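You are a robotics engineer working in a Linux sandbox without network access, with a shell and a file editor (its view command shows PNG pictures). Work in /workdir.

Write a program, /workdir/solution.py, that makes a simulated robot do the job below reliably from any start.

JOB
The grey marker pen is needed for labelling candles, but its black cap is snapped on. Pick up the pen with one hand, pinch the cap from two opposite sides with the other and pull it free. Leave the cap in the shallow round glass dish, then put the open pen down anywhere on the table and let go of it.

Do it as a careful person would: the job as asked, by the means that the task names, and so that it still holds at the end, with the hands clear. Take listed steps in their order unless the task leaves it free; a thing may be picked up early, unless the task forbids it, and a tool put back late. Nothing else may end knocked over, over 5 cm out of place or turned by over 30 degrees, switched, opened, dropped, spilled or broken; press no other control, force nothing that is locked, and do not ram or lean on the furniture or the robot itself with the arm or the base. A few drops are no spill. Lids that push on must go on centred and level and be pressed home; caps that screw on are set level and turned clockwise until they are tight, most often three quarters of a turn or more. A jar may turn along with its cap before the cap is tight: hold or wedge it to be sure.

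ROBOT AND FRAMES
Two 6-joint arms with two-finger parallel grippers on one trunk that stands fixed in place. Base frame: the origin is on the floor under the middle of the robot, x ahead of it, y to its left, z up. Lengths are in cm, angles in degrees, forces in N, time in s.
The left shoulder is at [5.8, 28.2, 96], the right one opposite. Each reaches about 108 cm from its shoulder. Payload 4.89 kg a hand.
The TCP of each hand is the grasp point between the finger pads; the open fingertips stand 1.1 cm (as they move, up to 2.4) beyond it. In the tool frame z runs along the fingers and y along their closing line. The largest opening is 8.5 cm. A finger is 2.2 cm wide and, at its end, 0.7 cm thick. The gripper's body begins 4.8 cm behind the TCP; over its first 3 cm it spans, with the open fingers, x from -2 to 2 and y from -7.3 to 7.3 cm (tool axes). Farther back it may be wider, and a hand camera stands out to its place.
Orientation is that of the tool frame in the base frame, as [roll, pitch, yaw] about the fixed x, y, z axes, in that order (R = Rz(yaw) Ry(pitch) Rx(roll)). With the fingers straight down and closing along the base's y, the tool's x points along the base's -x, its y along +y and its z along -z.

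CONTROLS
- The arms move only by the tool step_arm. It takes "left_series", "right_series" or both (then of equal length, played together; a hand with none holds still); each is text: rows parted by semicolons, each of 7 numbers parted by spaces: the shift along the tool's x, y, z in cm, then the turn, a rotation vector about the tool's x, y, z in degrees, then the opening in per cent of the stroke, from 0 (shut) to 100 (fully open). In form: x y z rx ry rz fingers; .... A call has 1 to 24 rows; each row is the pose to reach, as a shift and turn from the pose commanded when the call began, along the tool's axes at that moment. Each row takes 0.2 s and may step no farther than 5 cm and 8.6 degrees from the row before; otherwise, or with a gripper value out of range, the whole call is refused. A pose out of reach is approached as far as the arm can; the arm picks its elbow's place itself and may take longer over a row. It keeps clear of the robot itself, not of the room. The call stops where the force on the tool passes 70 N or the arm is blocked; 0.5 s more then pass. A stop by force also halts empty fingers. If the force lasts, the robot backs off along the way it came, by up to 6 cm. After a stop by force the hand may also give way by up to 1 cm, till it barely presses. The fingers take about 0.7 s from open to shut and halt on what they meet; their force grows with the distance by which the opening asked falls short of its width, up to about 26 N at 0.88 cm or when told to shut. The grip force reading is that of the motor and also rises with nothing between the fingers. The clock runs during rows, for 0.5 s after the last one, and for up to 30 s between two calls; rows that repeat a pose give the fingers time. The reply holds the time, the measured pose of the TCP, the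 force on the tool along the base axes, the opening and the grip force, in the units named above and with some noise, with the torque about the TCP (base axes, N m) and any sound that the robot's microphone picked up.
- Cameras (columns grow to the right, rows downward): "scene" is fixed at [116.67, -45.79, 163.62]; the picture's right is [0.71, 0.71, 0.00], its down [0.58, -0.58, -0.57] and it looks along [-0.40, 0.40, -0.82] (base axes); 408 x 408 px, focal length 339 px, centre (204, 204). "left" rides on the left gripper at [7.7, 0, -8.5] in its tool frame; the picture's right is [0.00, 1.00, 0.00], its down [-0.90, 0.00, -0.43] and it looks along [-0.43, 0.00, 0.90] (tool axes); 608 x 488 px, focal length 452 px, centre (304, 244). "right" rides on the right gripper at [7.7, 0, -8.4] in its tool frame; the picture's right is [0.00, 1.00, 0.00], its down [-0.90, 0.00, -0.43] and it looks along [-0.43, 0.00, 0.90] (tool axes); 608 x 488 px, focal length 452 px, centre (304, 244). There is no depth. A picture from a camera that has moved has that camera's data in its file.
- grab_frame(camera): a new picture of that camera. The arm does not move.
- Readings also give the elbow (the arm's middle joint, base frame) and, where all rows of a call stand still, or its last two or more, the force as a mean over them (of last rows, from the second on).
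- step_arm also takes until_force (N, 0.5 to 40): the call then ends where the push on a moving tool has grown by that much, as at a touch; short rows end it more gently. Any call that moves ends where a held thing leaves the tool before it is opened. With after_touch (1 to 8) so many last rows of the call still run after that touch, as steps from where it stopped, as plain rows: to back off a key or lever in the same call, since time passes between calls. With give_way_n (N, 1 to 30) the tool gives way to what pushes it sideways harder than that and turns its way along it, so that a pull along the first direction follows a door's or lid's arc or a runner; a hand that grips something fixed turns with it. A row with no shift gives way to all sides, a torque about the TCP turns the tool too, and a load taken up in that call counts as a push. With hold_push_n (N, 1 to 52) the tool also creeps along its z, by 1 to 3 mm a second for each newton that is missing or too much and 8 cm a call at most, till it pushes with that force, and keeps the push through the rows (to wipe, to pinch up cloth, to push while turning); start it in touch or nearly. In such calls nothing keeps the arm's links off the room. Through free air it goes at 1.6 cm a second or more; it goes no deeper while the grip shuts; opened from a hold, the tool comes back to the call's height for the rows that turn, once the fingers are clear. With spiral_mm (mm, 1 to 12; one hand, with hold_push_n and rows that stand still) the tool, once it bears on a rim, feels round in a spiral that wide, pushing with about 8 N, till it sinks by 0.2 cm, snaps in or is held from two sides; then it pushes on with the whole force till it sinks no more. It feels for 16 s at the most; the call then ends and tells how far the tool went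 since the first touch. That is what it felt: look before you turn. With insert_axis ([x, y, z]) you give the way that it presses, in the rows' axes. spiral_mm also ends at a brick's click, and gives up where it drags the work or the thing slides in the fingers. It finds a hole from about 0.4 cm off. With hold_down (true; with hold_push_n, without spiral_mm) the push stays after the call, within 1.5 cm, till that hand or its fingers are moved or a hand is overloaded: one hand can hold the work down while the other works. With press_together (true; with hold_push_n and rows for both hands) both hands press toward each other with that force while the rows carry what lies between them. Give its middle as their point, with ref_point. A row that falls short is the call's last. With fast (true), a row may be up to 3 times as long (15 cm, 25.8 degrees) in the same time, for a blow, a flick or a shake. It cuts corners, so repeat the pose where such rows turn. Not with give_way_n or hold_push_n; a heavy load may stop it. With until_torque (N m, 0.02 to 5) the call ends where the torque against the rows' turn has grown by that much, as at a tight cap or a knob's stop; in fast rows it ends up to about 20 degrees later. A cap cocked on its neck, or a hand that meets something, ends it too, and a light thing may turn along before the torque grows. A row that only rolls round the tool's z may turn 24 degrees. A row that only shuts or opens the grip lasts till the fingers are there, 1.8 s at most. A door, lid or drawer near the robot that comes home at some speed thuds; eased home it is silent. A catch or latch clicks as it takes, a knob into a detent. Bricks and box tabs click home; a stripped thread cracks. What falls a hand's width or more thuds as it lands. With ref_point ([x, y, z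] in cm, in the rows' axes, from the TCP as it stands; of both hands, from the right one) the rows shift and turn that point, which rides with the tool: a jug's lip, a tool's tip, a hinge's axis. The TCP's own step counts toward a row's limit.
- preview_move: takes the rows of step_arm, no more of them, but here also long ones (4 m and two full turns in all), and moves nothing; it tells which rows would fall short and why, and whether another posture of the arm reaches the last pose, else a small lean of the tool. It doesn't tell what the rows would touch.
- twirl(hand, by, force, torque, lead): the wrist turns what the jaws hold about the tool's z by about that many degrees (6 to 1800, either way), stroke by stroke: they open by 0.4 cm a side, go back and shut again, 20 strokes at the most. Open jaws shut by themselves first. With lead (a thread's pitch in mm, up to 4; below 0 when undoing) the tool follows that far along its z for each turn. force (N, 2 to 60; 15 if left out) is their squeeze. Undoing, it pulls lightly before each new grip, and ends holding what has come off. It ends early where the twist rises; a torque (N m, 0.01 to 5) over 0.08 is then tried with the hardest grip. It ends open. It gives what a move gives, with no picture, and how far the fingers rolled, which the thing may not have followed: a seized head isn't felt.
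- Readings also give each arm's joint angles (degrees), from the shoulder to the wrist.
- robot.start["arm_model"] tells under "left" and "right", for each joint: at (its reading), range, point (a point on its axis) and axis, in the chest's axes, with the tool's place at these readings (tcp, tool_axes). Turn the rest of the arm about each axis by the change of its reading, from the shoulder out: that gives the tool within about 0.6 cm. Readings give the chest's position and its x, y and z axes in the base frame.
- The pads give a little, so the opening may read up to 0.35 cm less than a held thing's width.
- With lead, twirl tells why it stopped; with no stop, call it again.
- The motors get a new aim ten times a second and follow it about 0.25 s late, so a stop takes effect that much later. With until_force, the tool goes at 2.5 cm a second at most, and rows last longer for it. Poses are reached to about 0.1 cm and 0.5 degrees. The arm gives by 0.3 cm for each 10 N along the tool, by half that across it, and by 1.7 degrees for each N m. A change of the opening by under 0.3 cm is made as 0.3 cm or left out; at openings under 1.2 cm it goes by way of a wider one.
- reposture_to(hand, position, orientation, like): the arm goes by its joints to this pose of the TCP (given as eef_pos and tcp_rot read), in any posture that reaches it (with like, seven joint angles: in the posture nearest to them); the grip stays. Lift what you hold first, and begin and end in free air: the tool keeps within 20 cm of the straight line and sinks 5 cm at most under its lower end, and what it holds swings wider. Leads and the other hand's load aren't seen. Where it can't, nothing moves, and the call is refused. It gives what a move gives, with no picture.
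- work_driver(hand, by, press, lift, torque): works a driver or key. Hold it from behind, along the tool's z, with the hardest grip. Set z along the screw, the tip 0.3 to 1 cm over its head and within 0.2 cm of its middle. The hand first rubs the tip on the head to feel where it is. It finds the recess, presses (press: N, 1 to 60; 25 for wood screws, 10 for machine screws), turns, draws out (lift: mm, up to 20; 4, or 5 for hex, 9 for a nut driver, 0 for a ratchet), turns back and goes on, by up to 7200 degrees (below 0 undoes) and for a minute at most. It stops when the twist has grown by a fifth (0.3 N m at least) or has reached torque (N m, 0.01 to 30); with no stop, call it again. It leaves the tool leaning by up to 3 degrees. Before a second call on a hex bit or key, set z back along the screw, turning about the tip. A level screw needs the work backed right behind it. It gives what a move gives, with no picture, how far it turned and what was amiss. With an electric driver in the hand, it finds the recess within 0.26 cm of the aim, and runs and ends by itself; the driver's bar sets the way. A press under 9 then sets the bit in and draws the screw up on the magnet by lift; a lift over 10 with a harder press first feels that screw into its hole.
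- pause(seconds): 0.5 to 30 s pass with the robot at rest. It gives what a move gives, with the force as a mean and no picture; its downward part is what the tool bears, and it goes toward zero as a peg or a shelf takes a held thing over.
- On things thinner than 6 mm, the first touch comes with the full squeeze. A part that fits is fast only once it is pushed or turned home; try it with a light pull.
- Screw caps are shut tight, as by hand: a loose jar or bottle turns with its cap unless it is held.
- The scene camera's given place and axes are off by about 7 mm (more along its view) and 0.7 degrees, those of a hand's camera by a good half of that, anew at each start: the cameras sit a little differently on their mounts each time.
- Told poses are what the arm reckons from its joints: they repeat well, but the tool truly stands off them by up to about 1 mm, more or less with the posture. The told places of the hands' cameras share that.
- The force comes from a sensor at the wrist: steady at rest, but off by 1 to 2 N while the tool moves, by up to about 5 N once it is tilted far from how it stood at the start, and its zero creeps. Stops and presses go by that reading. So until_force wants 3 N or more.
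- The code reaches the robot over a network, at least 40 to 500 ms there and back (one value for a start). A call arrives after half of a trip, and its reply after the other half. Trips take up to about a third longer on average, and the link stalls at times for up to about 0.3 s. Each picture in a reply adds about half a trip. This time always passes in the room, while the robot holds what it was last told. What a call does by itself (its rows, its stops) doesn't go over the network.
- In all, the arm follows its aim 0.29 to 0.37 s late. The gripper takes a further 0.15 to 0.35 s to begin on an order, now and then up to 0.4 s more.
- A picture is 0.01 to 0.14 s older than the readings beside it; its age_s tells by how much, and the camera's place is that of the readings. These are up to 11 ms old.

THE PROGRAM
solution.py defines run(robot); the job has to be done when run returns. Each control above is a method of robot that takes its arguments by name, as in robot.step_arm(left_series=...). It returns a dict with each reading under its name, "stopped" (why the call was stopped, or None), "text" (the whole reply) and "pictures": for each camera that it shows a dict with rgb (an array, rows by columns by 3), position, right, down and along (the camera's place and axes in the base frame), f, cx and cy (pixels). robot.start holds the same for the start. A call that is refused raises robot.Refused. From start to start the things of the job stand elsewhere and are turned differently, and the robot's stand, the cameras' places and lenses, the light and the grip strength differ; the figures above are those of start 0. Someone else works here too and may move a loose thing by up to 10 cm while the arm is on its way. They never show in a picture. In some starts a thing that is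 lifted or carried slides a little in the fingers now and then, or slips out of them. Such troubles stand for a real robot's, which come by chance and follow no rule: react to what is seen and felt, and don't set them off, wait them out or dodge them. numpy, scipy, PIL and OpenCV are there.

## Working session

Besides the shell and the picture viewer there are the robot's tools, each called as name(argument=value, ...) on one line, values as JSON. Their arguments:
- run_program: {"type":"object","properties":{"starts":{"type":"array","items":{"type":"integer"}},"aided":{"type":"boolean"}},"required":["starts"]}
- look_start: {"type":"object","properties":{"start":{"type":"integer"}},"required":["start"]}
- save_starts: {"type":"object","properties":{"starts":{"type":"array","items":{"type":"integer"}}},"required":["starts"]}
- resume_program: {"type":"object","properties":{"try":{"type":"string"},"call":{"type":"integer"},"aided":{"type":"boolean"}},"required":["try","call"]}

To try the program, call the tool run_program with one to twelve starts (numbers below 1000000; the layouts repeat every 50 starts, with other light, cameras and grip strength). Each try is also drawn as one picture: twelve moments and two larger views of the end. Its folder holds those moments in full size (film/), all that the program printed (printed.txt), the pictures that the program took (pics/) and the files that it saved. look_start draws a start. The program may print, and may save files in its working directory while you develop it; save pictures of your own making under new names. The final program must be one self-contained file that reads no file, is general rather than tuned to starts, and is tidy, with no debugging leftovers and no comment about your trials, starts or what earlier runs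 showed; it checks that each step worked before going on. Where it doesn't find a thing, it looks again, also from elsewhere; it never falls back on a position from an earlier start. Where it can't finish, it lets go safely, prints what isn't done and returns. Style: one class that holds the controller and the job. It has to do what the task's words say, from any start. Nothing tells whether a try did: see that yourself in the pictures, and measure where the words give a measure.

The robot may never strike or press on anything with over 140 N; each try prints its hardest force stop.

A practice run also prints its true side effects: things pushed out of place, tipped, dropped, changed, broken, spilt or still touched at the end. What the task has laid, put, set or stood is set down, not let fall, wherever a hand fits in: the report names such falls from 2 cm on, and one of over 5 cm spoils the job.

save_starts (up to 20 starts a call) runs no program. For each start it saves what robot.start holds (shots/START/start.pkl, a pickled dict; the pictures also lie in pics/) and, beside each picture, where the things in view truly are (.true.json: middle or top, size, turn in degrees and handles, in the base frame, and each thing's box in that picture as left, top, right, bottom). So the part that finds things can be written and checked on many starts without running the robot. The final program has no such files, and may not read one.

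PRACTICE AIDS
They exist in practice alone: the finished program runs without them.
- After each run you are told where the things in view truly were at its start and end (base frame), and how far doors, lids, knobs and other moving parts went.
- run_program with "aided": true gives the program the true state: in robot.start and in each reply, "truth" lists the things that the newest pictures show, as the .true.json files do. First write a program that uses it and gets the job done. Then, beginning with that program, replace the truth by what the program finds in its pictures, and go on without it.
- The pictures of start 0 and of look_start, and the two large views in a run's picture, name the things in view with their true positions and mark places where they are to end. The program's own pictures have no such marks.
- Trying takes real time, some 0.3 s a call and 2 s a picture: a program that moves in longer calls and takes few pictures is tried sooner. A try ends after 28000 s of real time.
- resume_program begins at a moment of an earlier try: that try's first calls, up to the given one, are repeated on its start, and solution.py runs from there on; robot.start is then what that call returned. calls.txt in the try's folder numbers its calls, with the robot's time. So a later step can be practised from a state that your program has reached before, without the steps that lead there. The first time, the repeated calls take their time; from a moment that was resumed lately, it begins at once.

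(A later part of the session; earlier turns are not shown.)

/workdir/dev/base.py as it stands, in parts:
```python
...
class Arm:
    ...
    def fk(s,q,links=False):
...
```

```bash
cd /workdir; python3 -c "
from PIL import Image
W=Image.new('RGB',(1216,488))
W.paste(Image.open('runs/002_start0/pics/006_right.png'),(0,0));W.paste(Image.open('runs/002_start0/pics/012_left.png'),(608,0));W.save('pics/a.png')
import json,pickle,glob
import numpy as np
for i in list(range(54))+[100,101]:
    T={}
    for c in ['scene','left','right']:
        for t in json.load(open(f'shots/{i}/pics/000_{c}.true.json'))['things']:
            T[t['name']]=t
    p=np.array(T['marker pen']['centre']); d=np.array(T['glass dish']['centre'])
    print(i,p,T['marker pen']['yaw'],d,np.round(d-p,1)[:2],'dR %.1f dL %.1f | penR %.1f penL %.1f'%(np.linalg.norm(d+[0,0,1]-[6,-42,96]),np.linalg.norm(d+[0,0,1]-[6,42,96]),np.linalg.norm(p-[6,-42,96]),np.linalg.norm(p-[6,42,96])))
"
```

```text
0 [97.   7.2 85. ] 0.0 [117.  -17.2  76.7] [ 20.  -24.4] dR 115.2 dL 127.1 | penR 104.0 penL 98.0
1 [102.    2.2  85. ] 0.0 [117.8  -1.2  76.7] [15.8 -3.4] dR 120.4 dL 121.2 | penR 106.3 penL 104.5
2 [92.   2.2 85. ] 0.0 [106.1  -3.2  76.7] [14.1 -5.4] dR 108.9 dL 111.3 | penR 97.3 penL 95.4
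3 [97.   2.2 85. ] 0.0 [116.9 -21.1  76.7] [ 19.9 -23.3] dR 114.3 dL 128.9 | penR 101.8 penL 99.9
4 [102.    7.2  85. ] 0.0 [122.3 -15.7  76.7] [ 20.3 -22.9] dR 120.6 dL 131.1 | penR 108.4 penL 102.7
5 [102.   -2.8  85. ] 0.0 [115.  -29.9  76.7] [ 13.  -27.1] dR 111.2 dL 131.9 | penR 104.3 penL 106.5
6 [102.    2.2  85. ] 0.0 [120.5  -2.2  76.7] [18.5 -4.4] dR 122.6 dL 124.1 | penR 106.3 penL 104.5
7 [97.   2.2 85. ] 0.0 [110.   -0.9  76.7] [13.  -3.1] dR 113.3 dL 114.0 | penR 101.8 penL 99.9
8 [102.   -2.8  85. ] 0.0 [122.1 -25.   76.7] [ 20.1 -22.2] dR 118.8 dL 135.3 | penR 104.3 penL 106.5
9 [102.    2.2  85. ] 0.0 [119.   -0.2  76.7] [17.  -2.4] dR 121.9 dL 122.0 | penR 106.3 penL 104.5
10 [92.  -2.8 85. ] 0.0 [105.  -29.9  76.7] [ 13.  -27.1] dR 101.4 dL 123.7 | penR 95.2 penL 97.6
11 [102.    7.2  85. ] 0.0 [115.  -19.9  76.7] [ 13.  -27.1] dR 112.7 dL 126.7 | penR 108.4 penL 102.7
12 [97.   7.2 85. ] 0.0 [110.  -19.9  76.7] [ 13.  -27.1] dR 107.9 dL 122.4 | penR 104.0 penL 98.0
13 [92.   2.2 85. ] 0.0 [105.  -24.9  76.7] [ 13.  -27.1] dR 102.1 dL 120.9 | penR 97.3 penL 95.4
14 [92.   7.2 85. ] 0.0 [105.  -19.9  76.7] [ 13.  -27.1] dR 103.1 dL 118.2 | penR 99.7 penL 93.4
15 [102.    2.2  85. ] 0.0 [115.  -24.9  76.7] [ 13.  -27.1] dR 111.8 dL 129.2 | penR 106.3 penL 104.5
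16 [97.  -2.8 85. ] 0.0 [110.  -29.9  76.7] [ 13.  -27.1] dR 106.3 dL 127.8 | penR 99.7 penL 102.0
17 [97.   2.2 85. ] 0.0 [110.  -24.8  76.7] [ 13. -27.] dR 107.0 dL 125.0 | penR 101.8 penL 99.9
18 [92.  -2.8 85. ] 0.0 [105.  -29.9  76.7] [ 13.  -27.1] dR 101.4 dL 123.7 | penR 95.2 penL 97.6
19 [102.    7.2  85. ] 0.0 [115.  -19.9  76.7] [ 13.  -27.1] dR 112.7 dL 126.7 | penR 108.4 penL 102.7
20 [97.   7.2 85. ] 0.0 [110.  -19.9  76.7] [ 13.  -27.1] dR 107.9 dL 122.4 | penR 104.0 penL 98.0
21 [92.   2.2 85. ] 0.0 [105.  -24.9  76.7] [ 13.  -27.1] dR 102.1 dL 120.9 | penR 97.3 penL 95.4
22 [92.   7.2 85. ] 0.0 [105.  -19.9  76.7] [ 13.  -27.1] dR 103.1 dL 118.2 | penR 99.7 penL 93.4
23 [102.    2.2  85. ] 0.0 [115.  -24.9  76.7] [ 13.  -27.1] dR 111.8 dL 129.2 | penR 106.3 penL 104.5
24 [97.  -2.8 85. ] 0.0 [110.  -29.9  76.7] [ 13.  -27.1] dR 106.3 dL 127.8 | penR 99.7 penL 102.0
25 [97.   2.2 85. ] 0.0 [110.  -24.9  76.7] [ 13.  -27.1] dR 107.0 dL 125.0 | penR 101.8 penL 99.9
26 [97.   7.2 85. ] 0.0 [110.  -19.9  76.7] [ 13.  -27.1] dR 107.9 dL 122.4 | penR 104.0 penL 98.0
27 [92.   2.2 85. ] 0.0 [105.  -24.9  76.7] [ 13.  -27.1] dR 102.1 dL 120.9 | penR 97.3 penL 95.4
28 [92.   7.2 85. ] 0.0 [105.  -19.9  76.7] [ 13.  -27.1] dR 103.1 dL 118.2 | penR 99.7 penL 93.4
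29 [102.    2.2  85. ] 0.0 [115.  -24.9  76.7] [ 13.  -27.1] dR 111.8 dL 129.2 | penR 106.3 penL 104.5
30 [97.  -2.8 85. ] 0.0 [110.  -29.8  76.7] [ 13. -27.] dR 106.3 dL 127.7 | penR 99.7 penL 102.0
31 [97.   2.2 85. ] 0.0 [110.  -24.9  76.7] [ 13.  -27.1] dR 107.0 dL 125.0 | penR 101.8 penL 99.9
32 [92.   2.2 85. ] 0.0 [105.  -24.9  76.7] [ 13.  -27.1] dR 102.1 dL 120.9 | penR 97.3 penL 95.4
33 [92.   7.2 85. ] 0.0 [105.  -19.9  76.7] [ 13.  -27.1] dR 103.1 dL 118.2 | penR 99.7 penL 93.4
34 [102.    2.2  85. ] 0.0 [115.  -24.8  76.7] [ 13. -27.] dR 111.9 dL 129.1 | penR 106.3 penL 104.5
35 [97.  -2.8 85. ] 0.0 [110.  -29.9  76.7] [ 13.  -27.1] dR 106.3 dL 127.8 | penR 99.7 penL 102.0
36 [97.   2.2 85. ] 0.0 [110.  -24.9  76.7] [ 13.  -27.1] dR 107.0 dL 125.0 | penR 101.8 penL 99.9
37 [102.    2.2  85. ] 0.0 [115.  -24.8  76.7] [ 13. -27.] dR 111.9 dL 129.1 | penR 106.3 penL 104.5
38 [97.  -2.8 85. ] 0.0 [110.  -29.9  76.7] [ 13.  -27.1] dR 106.3 dL 127.8 | penR 99.7 penL 102.0
39 [97.   2.2 85. ] 0.0 [110.  -24.9  76.7] [ 13.  -27.1] dR 107.0 dL 125.0 | penR 101.8 penL 99.9
40 [97.   2.2 85. ] 0.0 [110.  -24.9  76.7] [ 13.  -27.1] dR 107.0 dL 125.0 | penR 101.8 penL 99.9
41 [97.   2.2 85. ] 0.0 [110.  -24.9  76.7] [ 13.  -27.1] dR 107.0 dL 125.0 | penR 101.8 penL 99.9
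42 [97.   2.2 85. ] 0.0 [110.  -24.9  76.7] [ 13.  -27.1] dR 107.0 dL 125.0 | penR 101.8 penL 99.9
43 [97.   2.2 85. ] 0.0 [110.  -24.9  76.7] [ 13.  -27.1] dR 107.0 dL 125.0 | penR 101.8 penL 99.9
44 [97.   2.2 85. ] 0.0 [110.  -24.9  76.7] [ 13.  -27.1] dR 107.0 dL 125.0 | penR 101.8 penL 99.9
45 [97.   2.2 85. ] 0.0 [110.  -24.9  76.7] [ 13.  -27.1] dR 107.0 dL 125.0 | penR 101.8 penL 99.9
46 [97.   2.2 85. ] 0.0 [110.  -24.8  76.7] [ 13. -27.] dR 107.0 dL 125.0 | penR 101.8 penL 99.9
47 [97.   2.2 85. ] 0.0 [110.  -24.9  76.7] [ 13.  -27.1] dR 107.0 dL 125.0 | penR 101.8 penL 99.9
48 [97.   2.2 85. ] 0.0 [110.  -24.9  76.7] [ 13.  -27.1] dR 107.0 dL 125.0 | penR 101.8 penL 99.9
49 [97.   2.2 85. ] 0.0 [110.  -24.9  76.7] [ 13.  -27.1] dR 107.0 dL 125.0 | penR 101.8 penL 99.9
50 [97.   7.2 85. ] 0.0 [117.  -17.2  76.7] [ 20.  -24.4] dR 115.2 dL 127.1 | penR 104.0 penL 98.0
51 [102.    2.2  85. ] 0.0 [117.8  -1.2  76.7] [15.8 -3.4] dR 120.4 dL 121.2 | penR 106.3 penL 104.5
52 [92.   2.2 85. ] 0.0 [106.1  -3.2  76.7] [14.1 -5.4] dR 108.9 dL 111.3 | penR 97.3 penL 95.4
53 [97.   2.2 85. ] 0.0 [116.9 -21.1  76.7] [ 19.9 -23.3] dR 114.3 dL 128.9 | penR 101.8 penL 99.9
100 [97.   7.2 85. ] 0.0 [117.  -17.2  76.7] [ 20.  -24.4] dR 115.2 dL 127.1 | penR 104.0 penL 98.0
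101 [102.    2.2  85. ] 0.0 [117.8  -1.2  76.7] [15.8 -3.4] dR 120.4 dL 121.2 | penR 106.3 penL 104.5
```

View /workdir/pics/a.png

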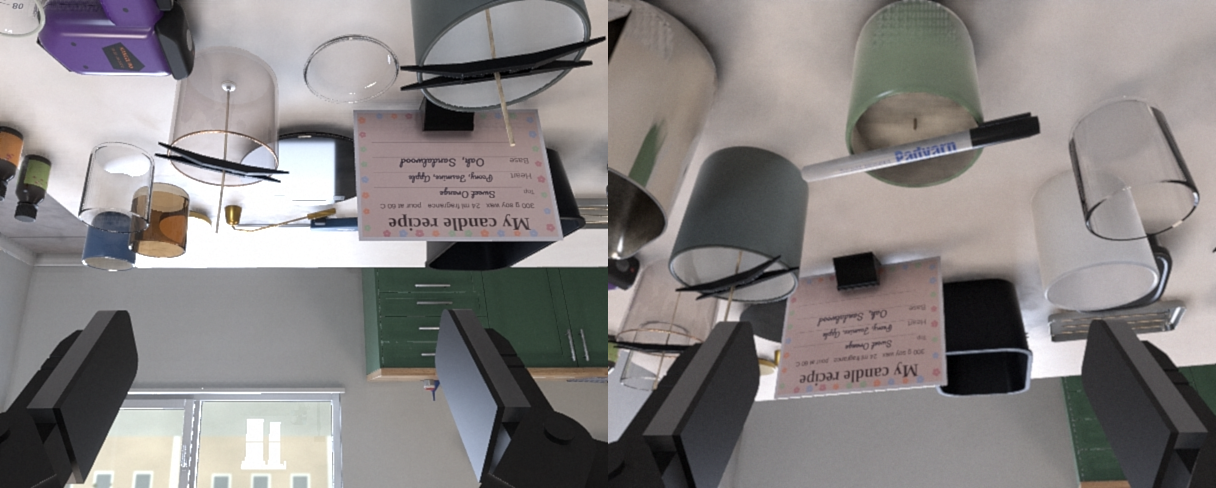

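```bash
cd /workdir; cat > /tmp/t.py <<'EOF'
exec(open('dev/base.py').read())
np.set_printoptions(precision=2,suppress=True)
for st in (0,13):
  d=pickle.load(open(f'shots/{st}/start.pkl','rb'))
  for h in('left','right'):
    a=Arm(d,h); q=np.array([0,0,90,90,90,0.])
    p,R,P=a.fk(q,True); print(h,p,R.T.ravel(),'\n',P)
d=pickle.load(open(f'shots/0/start.pkl','rb'))
a=Arm(d,'right')
for q in ([4.6, 81.6, 1.4, 140.5, 89.4, 3.9],[0.2, 36.0, 86.5, 190.9, 82.3, 3.5]):
    p,R=a.fk(np.array(q)); print(p,Rot.from_matrix(R).as_euler('xyz',degrees=True))
# table edge
for st in (0,13):
  d=pickle.load(open(f'shots/{st}/start.pkl','rb'))
  c=d['pictures']['left']
  g=c['rgb'][:,304].astype(int).sum(1); v=np.argmax(np.diff(g[200:],n=1))+200
  for v in (v,):
    ray=np.array(c['along'])+np.array(c['down'])*(v-244)/c['f']; print(v,np.array(c['position'])+ray*(76-c['position'][2])/ray[2])
EOF
python3 /tmp/t.py; python3 -c "
from PIL import Image
W=Image.new('RGB',(1500,750))
W.paste(Image.open('shots/7/pics/000_scene.png').crop((210,0,320,110)).resize((750,750),Image.LANCZOS),(0,0))
W.paste(Image.open('shots/4/pics/000_scene.png').crop((240,0,408,168)).resize((750,750),Image.LANCZOS),(750,0))
W.save('pics/a.png')"
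```

```text
left [ 55.21  28.58 114.29] [-1.  0.  0.  0.  1.  0. -0.  0. -1.] 
 [[  6.01  42.    95.99]
 [  6.01  28.2   95.99]
 [  6.01  41.3  138.49]
 [ 45.21  41.29 138.49]
 [ 45.21  28.59 138.49]
 [ 55.21  28.59 128.49]]
right [ 55.19 -28.61 114.28] [-1.  0.  0.  0.  1.  0. -0.  0. -1.] 
 [[  5.99 -42.    95.99]
 [  6.   -28.21  95.99]
 [  5.99 -41.3  138.49]
 [ 45.19 -41.31 138.49]
 [ 45.2  -28.61 138.49]
 [ 55.19 -28.61 128.49]]
left [ 55.21  28.58 114.31] [-1.  0.  0.  0.  1. -0. -0. -0. -1.] 
 [[  6.01  41.99  96.01]
 [  6.01  28.19  96.01]
 [  6.01  41.29 138.51]
 [ 45.21  41.28 138.51]
 [ 45.21  28.59 138.51]
 [ 55.21  28.57 128.51]]
right [ 55.2  -28.62 114.31] [-1.  0. -0.  0.  1.  0.  0.  0. -1.] 
 [[  5.99 -42.01  96.01]
 [  5.99 -28.21  96.01]
 [  5.98 -41.31 138.51]
 [ 45.19 -41.31 138.51]
 [ 45.19 -28.62 138.51]
 [ 55.2  -28.62 128.52]]
[111.3  -19.85 102.4 ] [173.32  57.25 177.37]
[ 89.97 -25.08 109.77] [163.81  67.67 171.04]
313 [74.52 27.87 76.  ]
298 [69.49 17.63 76.  ]
```

View /workdir/pics/a.png

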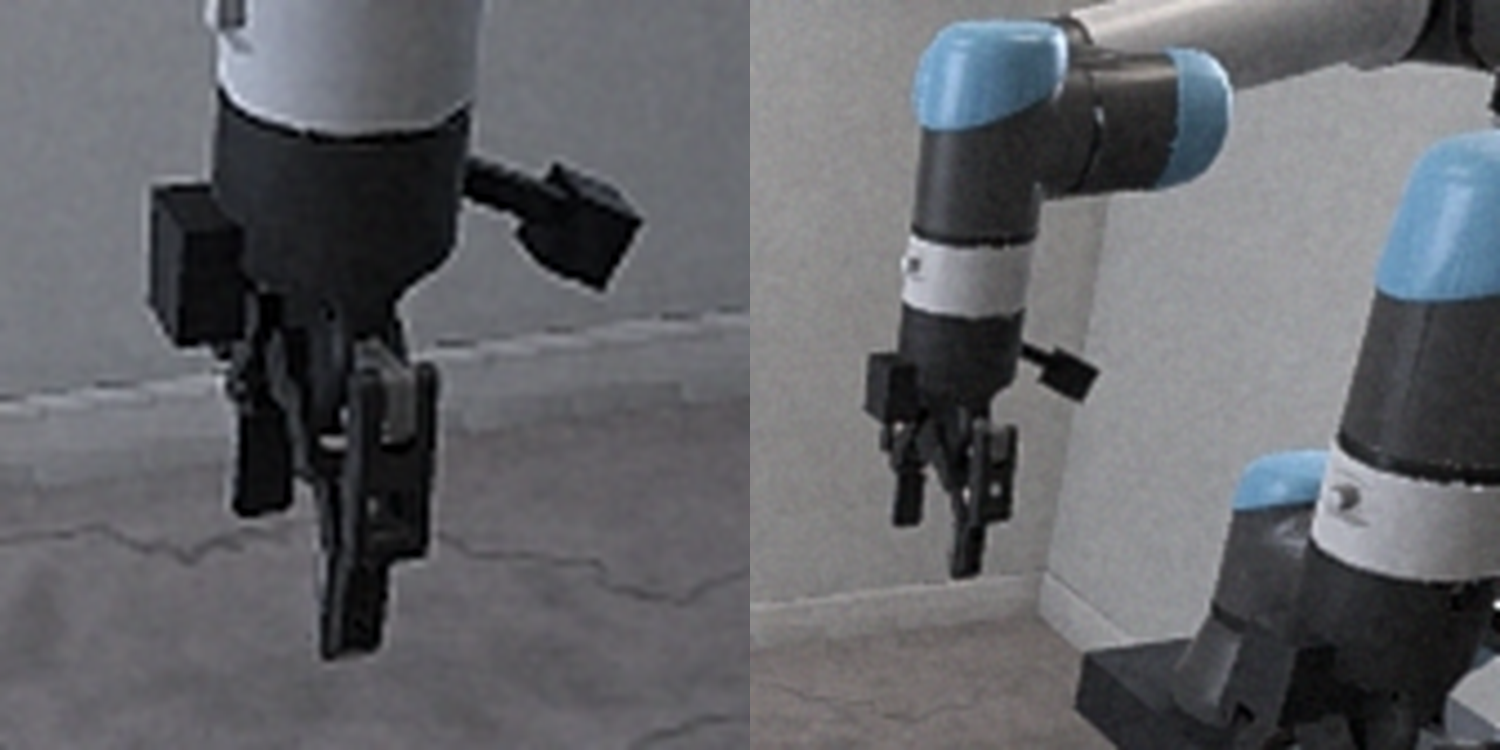

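```bash
cd /workdir; cat > dev/base.py <<'EOF'
import numpy as np, pickle, cv2
from scipy.spatial.transform import Rotation as Rot
np.set_printoptions(precision=2,suppress=True,linewidth=160)
UP=np.array([0,0,1.])
def unit(v):
    v=np.asarray(v,float); return v/np.linalg.norm(v,axis=-1,keepdims=True)
def dot(a,b): return (a*b).sum(-1)
def rotm(axis,deg):
    return Rot.from_rotvec(unit(axis)*np.radians(deg)).as_matrix()
def frame(z,x):
    z=unit(z); x=np.asarray(x,float); x=unit(x-z*dot(x,z)[...,None]); return np.stack([x,np.cross(z,x),z],-1)
def heading(yaw,dip):
    yaw,dip=np.broadcast_arrays(np.radians(yaw),np.radians(dip))
    return np.stack([np.cos(yaw)*np.cos(dip),np.sin(yaw)*np.cos(dip),-np.sin(dip)],-1)
class Arm:
    UPPER,FORE,SIDE,WRIST,TOOL=42.5,39.2,13.4,10.0,24.2
    def __init__(s,start,hand):
        m=start['arm_model'][hand]; s.s=1 if hand=='right' else -1
        s.base=np.array(start['chest position'])+m['point'][0]; s.rng=np.array(m['range'])[[0,1,3,4,5,6]]
    def fk(s,q):
        q=np.radians(q); yaw=s.s*q[...,0]; o=0*yaw
        e=np.stack([np.cos(yaw),np.sin(yaw),o],-1); n=np.cross(UP,e)
        d=lambda a: e*np.sin(a)[...,None]+UP*np.cos(a)[...,None]
        el=s.base+s.UPPER*d(q[...,1]); w1=el+s.FORE*d(q[...,1]+q[...,2]); u=d(q[...,1]+q[...,2]-q[...,3]+np.pi/2)
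        w2=w1+s.s*s.SIDE*n; w3=w2+s.WRIST*u
        z=np.sin(q[...,4:5])*np.cross(n,u)+s.s*np.cos(q[...,4:5])*n
        x=-np.cos(q[...,5:6])*u-s.s*np.sin(q[...,5:6])*np.cross(z,u)
        return w3+s.TOOL*z,np.stack([x,np.cross(z,x),z],-1),np.stack([el,w1,w2,w3],-2)
    def ik(s,p,R):
        x,z=R[...,0],R[...,2]; w=p-s.TOOL*z-s.base
        yaw=np.arctan2(w[...,1],w[...,0])-np.arcsin(np.clip(s.s*s.SIDE/np.hypot(w[...,0],w[...,1]),-1,1))
        e=np.stack([np.cos(yaw),np.sin(yaw),0*yaw],-1); n=np.cross(UP,e)
        u=unit(np.cross(z,n)); w1=w-s.WRIST*u; r,h=dot(w1,e),w1[...,2]; L=np.hypot(r,h)
        elbow=np.arccos(np.clip((L*L-s.UPPER**2-s.FORE**2)/(2*s.UPPER*s.FORE),-1,1))
        sh=np.arctan2(r,h)-np.arctan2(s.FORE*np.sin(elbow),s.UPPER+s.FORE*np.cos(elbow))
        q5=sh+elbow+np.pi/2-np.arctan2(dot(u,e),u[...,2])
        q=np.degrees(np.stack([s.s*yaw,sh,elbow,q5,np.arccos(np.clip(s.s*dot(z,n),-1,1)),np.arctan2(-s.s*dot(x,np.cross(z,u)),-dot(x,u))],-1))
        return q,s.UPPER+s.FORE-L
class Bot:
    def __init__(s,robot):
        s.robot=robot; s.r=robot.start; s.arm={h:Arm(robot.start,h) for h in('left','right')}; s.grip={'left':100,'right':100}
    def pose(s,h):
        return np.array(s.r[h+'_eef_pos']),Rot.from_euler('xyz',s.r[h+'_tcp_rot'],degrees=True).as_matrix()
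    def q(s,h): return np.array(s.r[h+'_joint angles'])[[0,1,3,4,5,6]]
    def play(s,h,P,Rs,**kw):
        for i in range(0,len(P),24):
            p0,R0=s.pose(h)
            rows=[np.r_[R0.T@(p-p0),Rot.from_matrix(R0.T@R).as_rotvec(degrees=True),s.grip[h]] for p,R in zip(P[i:i+24],Rs[i:i+24])]
            s.r=s.robot.step_arm(**{h+'_series':';'.join(' '.join('%.3f'%v for v in r) for r in rows)},**kw)
            if s.r['stopped']: print('STOP',s.r['stopped']); break
        for l in s.r['text'].split('\n'):
            if not l.startswith(('left_','right_','chest','time_s')) and 'joints allow' not in l: print('  >>',l)
    def line(s,h,p,R=None,step=3,turn=6,**kw):
        p0,R0=s.pose(h); R=R0 if R is None else R; w=Rot.from_matrix(R0.T@R).as_rotvec()
        n=int(max(1,np.ceil(np.linalg.norm(p-p0)/step),np.ceil(np.degrees(np.linalg.norm(w))/turn))); t=np.arange(1,n+1)[:,None]/n
        s.play(h,p0+t*(p-p0),R0@Rot.from_rotvec(t*w).as_matrix(),**kw)
    def swing(s,h,p,R,roll=None):
        a=s.arm[h]; q1,sl=a.ik(np.array(p,float),R); q0=s.q(h)
        print('swing',h,q1,'slack %.1f'%sl)
        q1=np.clip(q1,a.rng[:,0]+1,a.rng[:,1]-1)
        for n in range(1,200):
            P,Rs,_=a.fk(q0+(q1-q0)*np.linspace(0,1,n+1)[:,None])
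            if np.linalg.norm(np.diff(P,axis=0),axis=1).max()<4 and Rot.from_matrix(Rs[1:]@Rs[:-1].transpose(0,2,1)).magnitude().max()<np.radians(7): break
        s.play(h,P[1:],Rs[1:])
    def fingers(s,h,g,n=1):
        s.grip[h]=g
        s.r=s.robot.step_arm(**{h+'_series':';'.join(['0 0 0 0 0 0 %.1f'%g]*n)})
        print(h,'fingers',g,s.r[h+'_gripper_width'],s.r[h+'_grip_force'])
    def look(s,c):
        s.r=s.robot.grab_frame(camera=c); return s.r['pictures'][c]
    def truth(s,name):
        for t in s.r.get('truth',[]):
            if t['name']==name: return t
    def show(s,h,tag=''):
        print(tag,h,s.r['time_s'],s.r[h+'_eef_pos'],s.r[h+'_tcp_rot'],'F',s.r[h+'_contact_force'],'w',s.r[h+'_gripper_width'],s.r[h+'_grip_force'],s.q(h))
EOF
cat > dev/e2.py <<'EOF'
def run(robot):
    b=Bot(robot)
    pen=np.array(b.truth('marker pen')['centre']); dish=np.array(b.truth('glass dish')['centre'])
    z=heading(-15,45); R=frame(z,[0,1,0]); g=pen+[0,-4.9,0]; p=g-1.2*z
    b.grip['left']=45
    b.swing('left',p-8*z+[0,0,8],R); b.look('left')
    b.line('left',p-5*z,R); b.look('left')
    b.line('left',p,R,step=1.5); b.look('left'); b.show('left','at')
    b.fingers('left',0); b.show('left')
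    pL,RL=b.pose('left'); ax=RL.T@np.array([0,1.,0]); tip=RL.T@(pen+[-.05,7.65,0]-pL)
    b.line('left',p+[0,0,6]); b.look('left'); b.show('left','lifted'); print(b.truth('marker pen'),b.truth('marker cap'))
    a=heading(35,0); T=np.array([pen[0]-15,pen[1]+2,92])
    # left frame so that the pen points along -a
    y=np.cross(UP,a); best=None
    A=frame(ax,[0,1,0])
    for roll in range(0,360,10):
        R=rotm(a,roll)@frame(-a,y)@A.T; q,sl=b.arm['left'].ik(T-R@tip,R)
        if R[2,2]<-0.6: print(roll,R[:,2],q,sl)
        if best is None or R[2,2]<best[2,2]: best=R
    b.line('left',p+[-10,5,12])
    b.swing('left',T-best@tip,best); b.look('left'); b.look('scene'); print(b.truth('marker pen'),b.truth('marker cap'))
    z=heading(35,40); R=frame(z,UP); R=R@rotm(UP,8)
    pc=T+a*0.7-1.9*z
    b.grip['right']=40
    b.swing('right',pc-6*z,R); b.look('right'); b.look('left'); b.show('right')
    print(b.truth('marker pen'),b.truth('marker cap'))
EOF
cat dev/base.py dev/e2.py > solution.py; python3 - <<'EOF'
exec(open('/workdir/dev/base.py').read())
d=pickle.load(open('/workdir/shots/0/start.pkl','rb'))
for h,q in (('right',[0.2, 36.0, 86.5, 190.9, 82.3, 3.5]),('left',[11.6, 42.9, 65.2, 140.8, 87.4, -4.3])):
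    a=Arm(d,h); p,R,_=a.fk(np.array(q)); print(p,Rot.from_matrix(R).as_euler('xyz',degrees=True),a.ik(p,R))
EOF
```

```text
[ 89.96 -25.06 109.78] [163.8   67.67 171.04] (array([  0.2,  36. ,  86.5, 190.9,  82.3,   3.5]), np.float64(22.149150016728193))
[ 88.96  10.17 100.  ] [179.83  32.79 163.29] (array([ 11.6,  42.9,  65.2, 140.8,  87.4,  -4.3]), np.float64(12.848679470102653))
```

run_program(starts=[13], aided=true)

```text
start 13: the program crashed; ended at 4 s after 2 calls; force stops 0; side effects: none; picture: runs/005_start13/film.png
truly, at the start (base frame, cm): marker pen middle [92.0, 2.2, 85.0], turned 0.0 degrees; glass dish middle [105.0, -24.9, 76.7], turned -90.0 degrees; round scale tare key middle [76.4, -27.7, 77.8], slid to -0.0 (shut 0.0, open 0.1); round scale power key middle [76.2, -36.2, 77.8], slid to -0.0 (shut 0.0, open 0.1); round scale middle [82.7, -32.1, 76.9], turned -92.0 degrees; tall steel jug middle [85.7, -13.6, 82.1], turned -29.0 degrees; marker cap middle [91.9, 8.0, 85.0], turned 0.0 degrees
truly, at the end (base frame, cm): marker pen middle [92.0, 2.2, 85.0], turned 0.0 degrees; glass dish middle [105.0, -24.9, 76.7], turned -90.0 degrees; marker cap middle [91.9, 8.0, 85.0], turned 0.0 degrees; candle middle [92.0, 3.0, 80.3], turned -90.0 degrees; tall steel jug middle [85.7, -13.6, 82.1], turned -29.0 degrees; wick holder middle [100.6, -14.7, 86.5], turned -78.0 degrees; wick middle [100.5, -14.5, 84.5], turned -90.0 degrees; grey candle jar middle [100.5, -14.5, 81.1], turned -90.0 degrees; small clear jar middle [103.2, 16.2, 80.3], turned -90.0 degrees; white candle jar middle [111.4, 13.5, 81.1], turned -90.0 degrees; round scale tare key middle [76.4, -27.7, 77.8], slid to -0.0 (shut 0.0, open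 0.1); laminated recipe card middle [118.6, -11.5, 83.8], turned -90.0 degrees; card stand middle [97.0, -29.8, 77.7], turned -34.0 degrees; round scale middle [82.7, -32.1, 76.9], turned -92.0 degrees; round scale power key middle [76.2, -36.2, 77.8], slid to -0.0 (shut 0.0, open 0.1); wooden pot middle [101.1, 28.4, 79.0], turned -90.0 degrees
truly, parts that move: round scale tare key slides from 0 (shut) to 1 (open) mm: -0 at the start, -0 to -0 on the way, -0 at the end; round scale power key slides from 0 (shut) to 1 (open) mm: -0 at the start, -0 to -0 on the way, -0 at the end
swing left [ 20.98  45.14  69.63 159.61  94.22 -75.04] slack 14.6
Traceback (most recent call last):
  File "solution.py", line 82, in run
    b.line('left',p-5*z,R); b.look('left')
    ~~~~~~^^^^^^^^^^^^^^^^
  File "solution.py", line 54, in line
    p0,R0=s.pose(h); R=R0 if R is None else R; w=Rot.from_matrix(R0.T@R).as_rotvec()
          ~~~~~~^^^
  File "solution.py", line 43, in pose
    return np.array(s.r[h+'_eef_pos']),Rot.from_euler('xyz',s.r[h+'_tcp_rot'],degrees=True).as_matrix()
                    ~~~^^^^^^^^^^^^^^
KeyError: 'left_eef_pos'
```

```bash
cd /workdir; python3 - <<'EOF'
s=open('dev/base.py').read()
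s=s.replace("s.r=s.robot.grab_frame(camera=c); return s.r['pictures'][c]","r=s.robot.grab_frame(camera=c); s.r={**s.r,'truth':r.get('truth',[])}; return r['pictures'][c]")
s=s.replace("            if t['name']==name: return t","            if t['name']==name: return {k:v for k,v in t.items() if k in('centre','yaw','tilt')}")
open('dev/base.py','w').write(s)
EOF
cat > dev/mont.py <<'EOF'
import sys,glob
from PIL import Image,ImageDraw
# usage: mont.py out cols scale files...
out,cols,sc=sys.argv[1],int(sys.argv[2]),float(sys.argv[3]); F=sys.argv[4:]
w,h=int(608*sc),int(488*sc)
W=Image.new('RGB',(w*cols,h*((len(F)+cols-1)//cols)))
for i,f in enumerate(F):
    im=Image.open(f).convert('RGB'); k=min(w/im.width,h/im.height); im=im.resize((int(im.width*k),int(im.height*k)),Image.LANCZOS)
    ImageDraw.Draw(im).text((3,3),'/'.join(f.split('/')[-3::2]),fill=(255,255,0)); W.paste(im,(i%cols*w,i//cols*h))
W.save(out)
EOF
cat dev/base.py dev/e2.py > solution.py
```

```text
(no output)
```

run_program(starts=[13], aided=true)

```text
start 13: the program ran to its end; ended at 22 s after 16 calls; force stops 0; side effects: marker is still touched; picture: runs/006_start13/film.png
truly, at the start (base frame, cm): marker pen middle [92.0, 2.2, 85.0], turned 0.0 degrees; glass dish middle [105.0, -24.9, 76.7], turned -90.0 degrees; round scale tare key middle [76.4, -27.7, 77.8], slid to -0.0 (shut 0.0, open 0.1); round scale power key middle [76.2, -36.2, 77.8], slid to -0.0 (shut 0.0, open 0.1); round scale middle [82.7, -32.1, 76.9], turned -92.0 degrees; tall steel jug middle [85.7, -13.6, 82.1], turned -29.0 degrees; marker cap middle [91.9, 8.0, 85.0], turned 0.0 degrees
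truly, at the end (base frame, cm): marker pen middle [83.1, 8.6, 92.1], turned 125.0 degrees; glass dish middle [105.0, -24.9, 76.7], turned -90.0 degrees; marker cap middle [78.3, 5.2, 92.3], turned 125.0 degrees; candle middle [92.0, 3.0, 80.3], turned -90.0 degrees; small clear jar middle [103.2, 16.2, 80.3], turned -90.0 degrees; tall steel jug middle [85.7, -13.6, 82.1], turned -29.0 degrees; wooden pot middle [101.1, 28.4, 79.0], turned -90.0 degrees; white candle jar middle [111.4, 13.5, 81.1], turned -90.0 degrees; wick holder middle [100.6, -14.7, 86.5], turned -78.0 degrees; wick middle [100.5, -14.5, 84.5], turned -90.0 degrees; grey candle jar middle [100.5, -14.5, 81.1], turned -90.0 degrees; round scale tare key middle [76.4, -27.7, 77.8], slid to -0.0 (shut 0.0, open 0.1); laminated recipe card middle [118.6, -11.5, 83.8], turned -90.0 degrees; round scale middle [82.7, -32.1, 76.9], turned -92.0 degrees; round scale power key middle [76.2, -36.2, 77.8], slid to -0.0 (shut 0.0, open 0.1); wick holder middle [122.0, 30.0, 76.4], turned 0.0 degrees
truly, parts that move: round scale tare key slides from 0 (shut) to 1 (open) mm: -0 at the start, -0 to -0 on the way, -0 at the end; round scale power key slides from 0 (shut) to 1 (open) mm: -0 at the start, -0 to -0 on the way, -0 at the end
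swing left [ 20.98  45.14  69.63 159.61  94.22 -75.04] slack 14.6
at left 7.0 [91.16, -2.5, 85.82] [135.8, 7.5, 82.4] F [-1.3, 0.4, -1.8] w 3.85 0.0 [ 20.5  62.   58.6 165.3  93.7 -75.5]
left fingers 0 0.96 33.8
 left 8.6 [91.16, -2.48, 85.86] [135.7, 7.5, 82.4] F [-1.1, 0.0, -0.8] w 0.96 33.8 [ 20.5  62.   58.7 165.3  93.7 -75.5]
lifted left 9.7 [91.15, -2.5, 91.75] [135.8, 7.6, 82.4] F [-1.0, 1.1, -2.6] w 0.96 34.0 [ 20.5  57.6  57.9 160.1  93.7 -75.5]
{'centre': [91.9, 2.2, 91.0], 'yaw': 0.0, 'tilt': 89} {'centre': [91.7, 8.0, 91.1], 'yaw': 0.0, 'tilt': 89}
0 [ 0.15  0.11 -0.98] [ 14.09  54.04  43.65 104.75  98.01  48.35] 5.844775276344535
10 [ 0.05  0.25 -0.97] [ 15.97  62.66  25.57  87.31 104.52  49.9 ] 2.0215404979869334
20 [-0.04  0.38 -0.92] [ 17.64  75.36   0.    65.87 110.52  52.24] -1.7765617080231237
30 [-0.13  0.51 -0.85] [ 19.1   76.18   0.    57.43 115.95  55.35] -5.493492223010676
40 [-0.21  0.62 -0.75] [ 20.34  77.31   0.    48.52 120.73  59.27] -9.091397941556437
50 [-0.28  0.72 -0.63] [ 21.34  78.72   0.    39.08 124.81  64.01] -12.541804064098002
310 [ 0.58 -0.51 -0.63] [  3.6   45.05  84.59 173.88  61.75  55.02] 21.22769646827127
320 [ 0.51 -0.41 -0.75] [  5.57  43.34  80.36 159.96  68.9   51.2 ] 19.241785106710644
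330 [ 0.43 -0.3  -0.85] [  7.71  43.41  74.15 146.46  76.34  48.86] 16.48627319704984
340 [ 0.34 -0.17 -0.92] [  9.9   45.18  66.14 133.09  83.8   47.73] 13.209917516103246
350 [ 0.25 -0.03 -0.97] [ 12.05  48.65  56.2  119.41  91.07  47.61] 9.611937016262175
swing left [ 14.09  54.04  43.65 104.75  98.01  48.35] slack 5.8
{'centre': [83.1, 8.6, 92.1], 'yaw': 125.0, 'tilt': 89} {'centre': [78.3, 5.2, 92.2], 'yaw': 125.0, 'tilt': 89}
swing right [ 19.57  33.81  98.19 180.96  78.24 177.94] slack 28.1
 right 21.7 [72.6, 1.21, 97.06] [-175.2, -49.9, 28.6] F [-0.5, 0.2, -0.3] w 3.41 0.1 [ 19.7  33.9  98.2 181.1  78.4 174.2]
{'centre': [83.1, 8.6, 92.1], 'yaw': 125.0, 'tilt': 89} {'centre': [78.3, 5.2, 92.3], 'yaw': 125.0, 'tilt': 89}
```

```bash
cd /workdir; ls runs/006_start13/pics/*.png; python3 dev/mont.py pics/a.png 3 1 $(ls runs/006_start13/pics/*.png | grep -v 000_ | tail -8)
```

```text
runs/006_start13/pics/000_left.png
runs/006_start13/pics/000_right.png
runs/006_start13/pics/000_scene.png
runs/006_start13/pics/002_left.png
runs/006_start13/pics/005_left.png
runs/006_start13/pics/007_left.png
runs/006_start13/pics/010_left.png
runs/006_start13/pics/014_left.png
runs/006_start13/pics/015_scene.png
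runs/006_start13/pics/018_right.png
runs/006_start13/pics/019_left.png
```

View /workdir/pics/a.png

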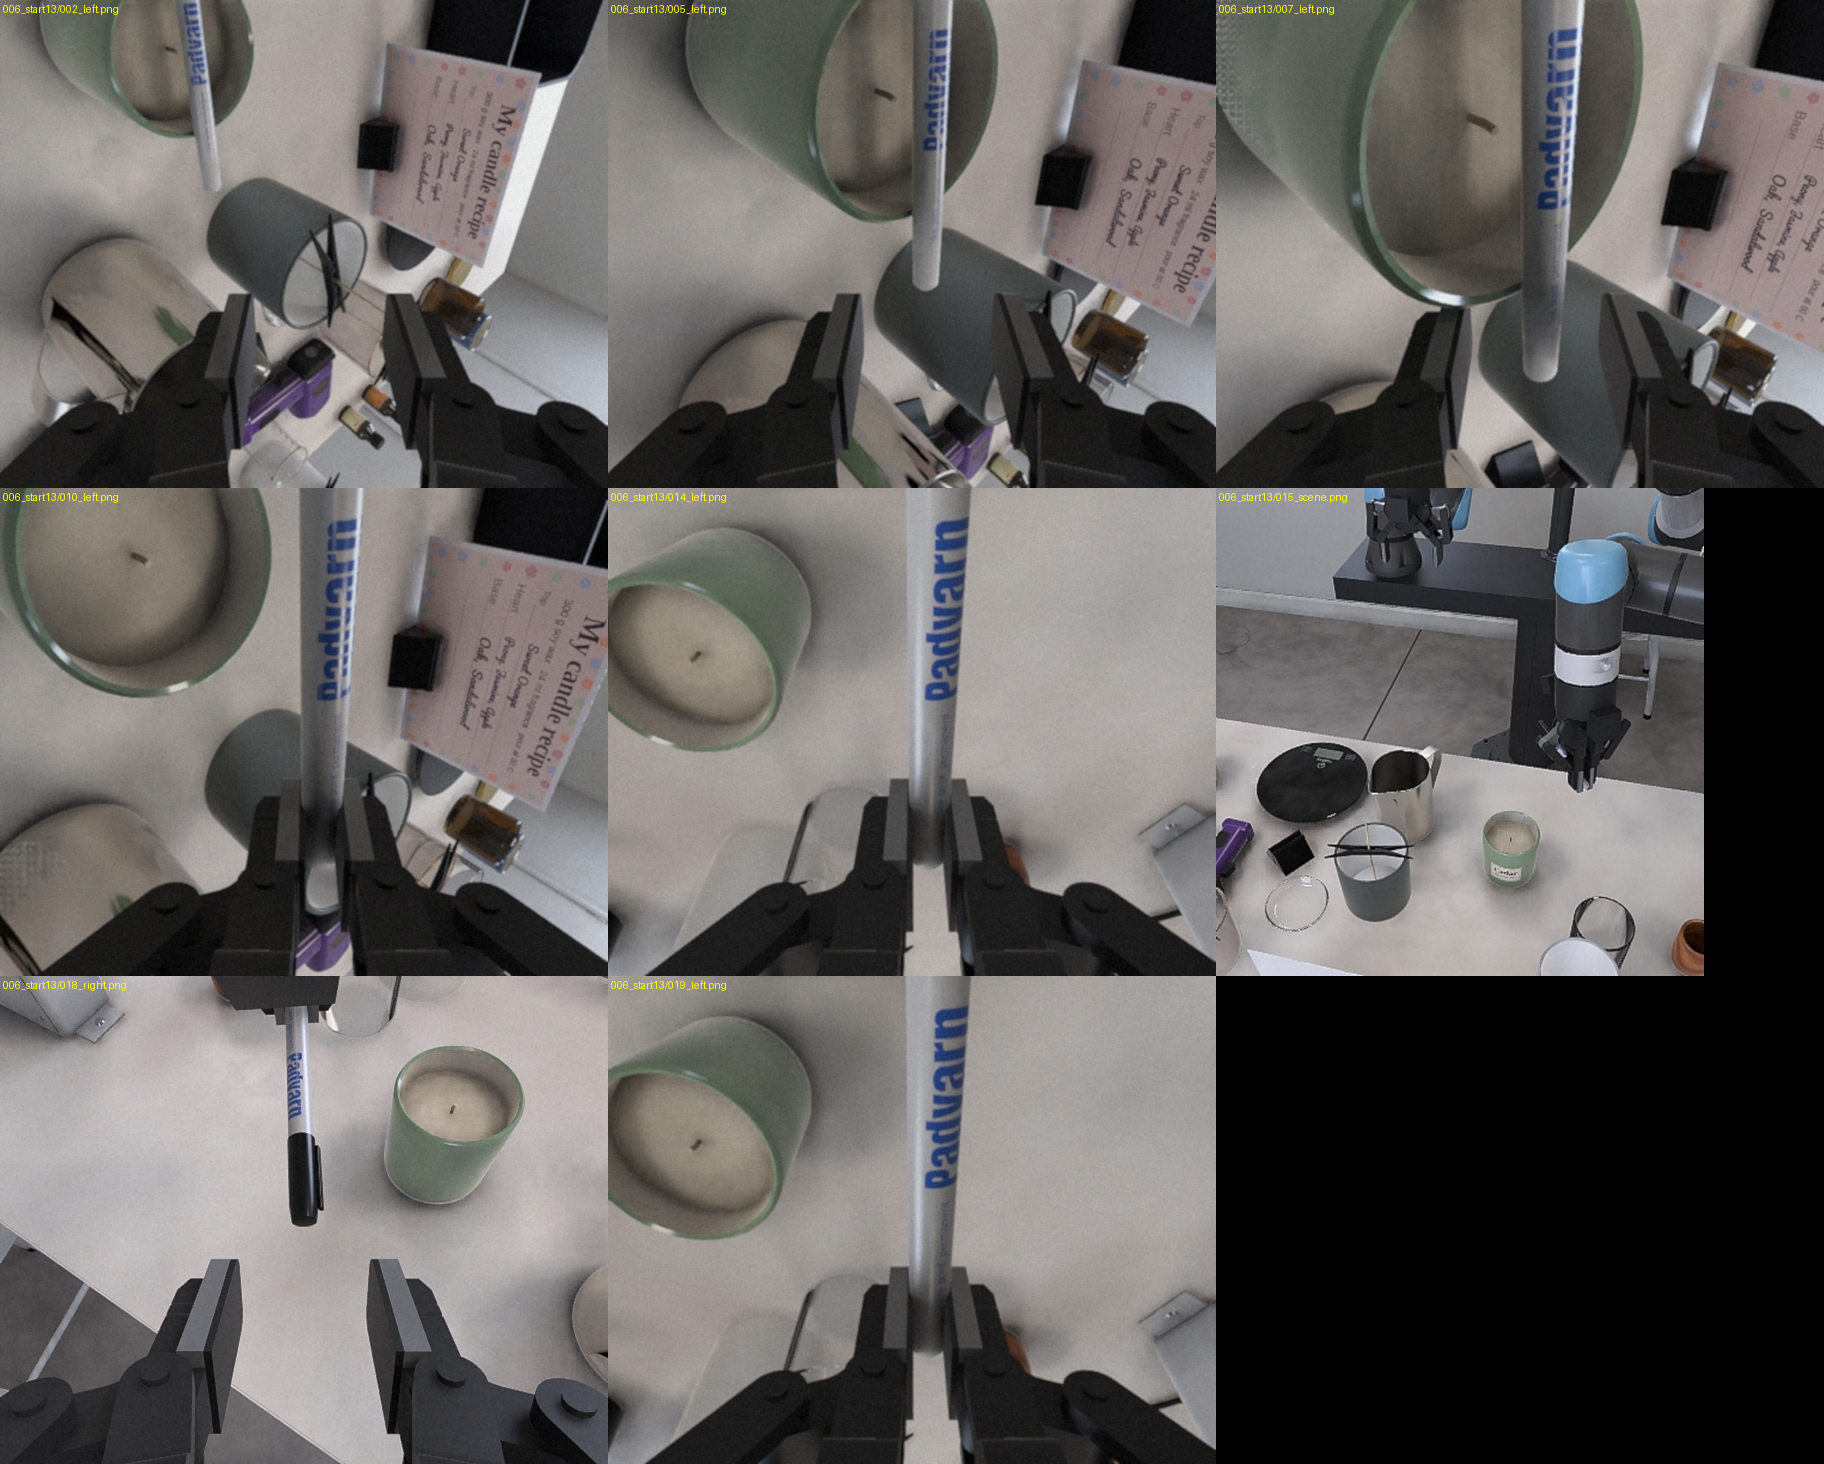

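```bash
cd /workdir; cat > dev/e3.py <<'EOF'
def run(robot):
    b=Bot(robot); b.grip={'left':0,'right':40}
    if 'right_eef_pos' not in b.r: b.r=robot.pause(seconds=0.5)
    a=heading(35,0); T=np.array([78.3,5.2,92.25])-1.85*a
    pR,R=b.pose('right'); z=R[:,2]
    b.line('right',T+a*1.5-2.4*z,R,step=1.5); b.look('right'); b.show('right')
    b.fingers('right',0); b.show('right'); b.show('left'); b.look('right')
    for k in range(8):
        p,_=b.pose('right'); 
        b.play('right',[p-a*0.3],[R]); b.show('right')
    b.look('right'); print(b.truth('marker pen'),b.truth('marker cap'))
    p,_=b.pose('right'); b.line('right',p-a*3); b.look('right'); b.look('left'); b.show('right');b.show('left')
    print(b.truth('marker pen'),b.truth('marker cap'))
EOF
cat dev/base.py dev/e3.py > solution.py; cat runs/006_start13/calls.txt | tail -4
```

```text
13 16.1 s grab_frame
14 21.7 s step_arm
15 21.7 s grab_frame
16 21.8 s grab_frame
```

resume_program(try="006_start13", call=14, aided=true)

```text
start 13: the program ran to its end; ended at 33 s after 16 calls; force stops 0; side effects: marker is still touched; marker/cap is still touched; picture: runs/007_start13/film.png
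truly, at the start (base frame, cm): marker pen middle [92.0, 2.2, 85.0], turned 0.0 degrees; glass dish middle [105.0, -24.9, 76.7], turned -90.0 degrees; round scale tare key middle [76.4, -27.7, 77.8], slid to -0.0 (shut 0.0, open 0.1); round scale power key middle [76.2, -36.2, 77.8], slid to -0.0 (shut 0.0, open 0.1); round scale middle [82.7, -32.1, 76.9], turned -92.0 degrees; tall steel jug middle [85.7, -13.6, 82.1], turned -29.0 degrees; marker cap middle [91.9, 8.0, 85.0], turned 0.0 degrees
truly, at the end (base frame, cm): marker pen middle [83.1, 8.6, 92.1], turned 125.0 degrees; glass dish middle [105.0, -24.9, 76.7], turned -90.0 degrees; marker cap middle [73.9, 2.2, 92.3], turned 124.0 degrees; candle middle [92.0, 3.0, 80.3], turned -90.0 degrees; small clear jar middle [103.2, 16.2, 80.3], turned -90.0 degrees; tall steel jug middle [85.7, -13.6, 82.1], turned -29.0 degrees; wooden pot middle [101.1, 28.4, 79.0], turned -90.0 degrees; white candle jar middle [111.4, 13.5, 81.1], turned -90.0 degrees; wick holder middle [100.6, -14.7, 86.5], turned -78.0 degrees; wick middle [100.5, -14.5, 84.5], turned -90.0 degrees; grey candle jar middle [100.5, -14.5, 81.1], turned -90.0 degrees; round scale tare key middle [76.4, -27.7, 77.8], slid to -0.0 (shut 0.0, open 0.1); round scale middle [82.7, -32.1, 76.9], turned -92.0 degrees; laminated recipe card middle [118.6, -11.5, 83.8], turned -90.0 degrees; round scale power key middle [76.2, -36.2, 77.8], slid to -0.0 (shut 0.0, open 0.1); card stand middle [97.0, -29.8, 77.7], turned -34.0 degrees
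truly, parts that move: round scale tare key slides from 0 (shut) to 1 (open) mm: -0 at the start, -0 to -0 on the way, -0 at the end; round scale power key slides from 0 (shut) to 1 (open) mm: -0 at the start, -0 to -0 on the way, -0 at the end; thermometer trigger slides from 0 (shut) to 5 (open) mm: -0 at the start, -0 to -0 on the way, -0 at the end
 right 23.1 [76.54, 3.9, 93.86] [-175.2, -49.9, 28.6] F [-1.0, 0.4, -0.6] w 3.41 0.1 [ 20.8  41.7  89.7 180.5  79.2 174.8]
right fingers 0 1.27 33.4
 right 24.7 [76.55, 3.88, 93.85] [-175.2, -49.9, 28.7] F [-0.3, -0.4, -0.6] w 1.27 33.4 [ 20.7  41.7  89.7 180.5  79.1 174.8]
 left 24.7 [87.0, 11.26, 93.17] [179.6, 10.6, -145.5] F [-0.5, -0.1, -0.3] w 0.96 33.7 [ 14.2  54.1  43.4 104.3  98.2  48.3]
 right 25.7 [76.38, 3.79, 93.86] [-175.2, -50.0, 28.7] F [3.9, 1.6, -1.0] w 1.27 33.9 [ 20.7  41.5  90.1 181.   79.1 174.8]
  >> heard: pop
 right 26.6 [76.05, 3.59, 93.88] [-175.2, -49.9, 28.7] F [-0.1, 0.3, -0.9] w 1.27 34.4 [ 20.6  41.1  90.9 181.1  79.1 174.8]
 right 27.5 [75.76, 3.41, 93.9] [-175.2, -49.9, 28.7] F [-0.4, 0.4, -1.0] w 1.27 33.8 [ 20.6  40.7  91.5 181.4  79.1 174.7]
 right 28.4 [75.49, 3.25, 93.79] [-175.2, -49.9, 28.6] F [0.0, 0.3, -0.4] w 1.27 34.1 [ 20.5  40.5  92.1 181.8  79.  174.7]
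 right 29.3 [75.25, 3.09, 93.82] [-175.2, -49.9, 28.6] F [-0.1, 0.5, -0.4] w 1.27 33.8 [ 20.5  40.2  92.7 182.1  79.  174.6]
 right 30.2 [75.08, 2.94, 93.81] [-175.2, -49.9, 28.7] F [-0.2, 0.3, -0.7] w 1.27 33.8 [ 20.4  40.   93.2 182.3  78.9 174.6]
 right 31.1 [74.81, 2.75, 93.8] [-175.2, -49.9, 28.1] F [-0.1, 0.0, -0.8] w 1.27 33.9 [ 20.5  39.6  93.8 182.7  79.4 175. ]
 right 32.0 [74.52, 2.61, 93.91] [-175.2, -49.9, 28.7] F [0.0, 0.0, -0.5] w 1.27 34.0 [ 20.3  39.2  94.5 182.8  78.8 174.5]
{'centre': [83.1, 8.6, 92.1], 'yaw': 125.0, 'tilt': 89} {'centre': [76.3, 3.9, 92.3], 'yaw': 124.0, 'tilt': 89}
 right 33.2 [72.12, 0.85, 93.86] [-175.2, -49.9, 28.6] F [-0.2, 0.3, -0.5] w 1.27 33.3 [ 19.5  36.3 100.2 185.5  78.3 174. ]
 left 33.2 [87.05, 11.28, 93.18] [179.6, 10.7, -145.2] F [-0.3, -0.4, 0.0] w 0.96 33.2 [ 14.2  54.2  43.2 104.2  98.3  48.5]
{'centre': [83.1, 8.5, 92.1], 'yaw': 125.0, 'tilt': 89} {'centre': [73.9, 2.2, 92.3], 'yaw': 124.0, 'tilt': 89}
```

```bash
cd /workdir; ls runs/007_start13/pics/; cat runs/007_start13/calls.txt | tail -3; python3 dev/mont.py pics/a.png 2 1.2 $(ls runs/007_start13/pics/*right.png | grep -v 000_ | tail -4)
```

```text
020_right.json
020_right.png
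022_right.json
022_right.png
032_right.json
032_right.png
035_right.json
035_right.png
036_left.json
036_left.png
28 33.2 s step_arm
29 33.2 s grab_frame
30 33.3 s grab_frame
```

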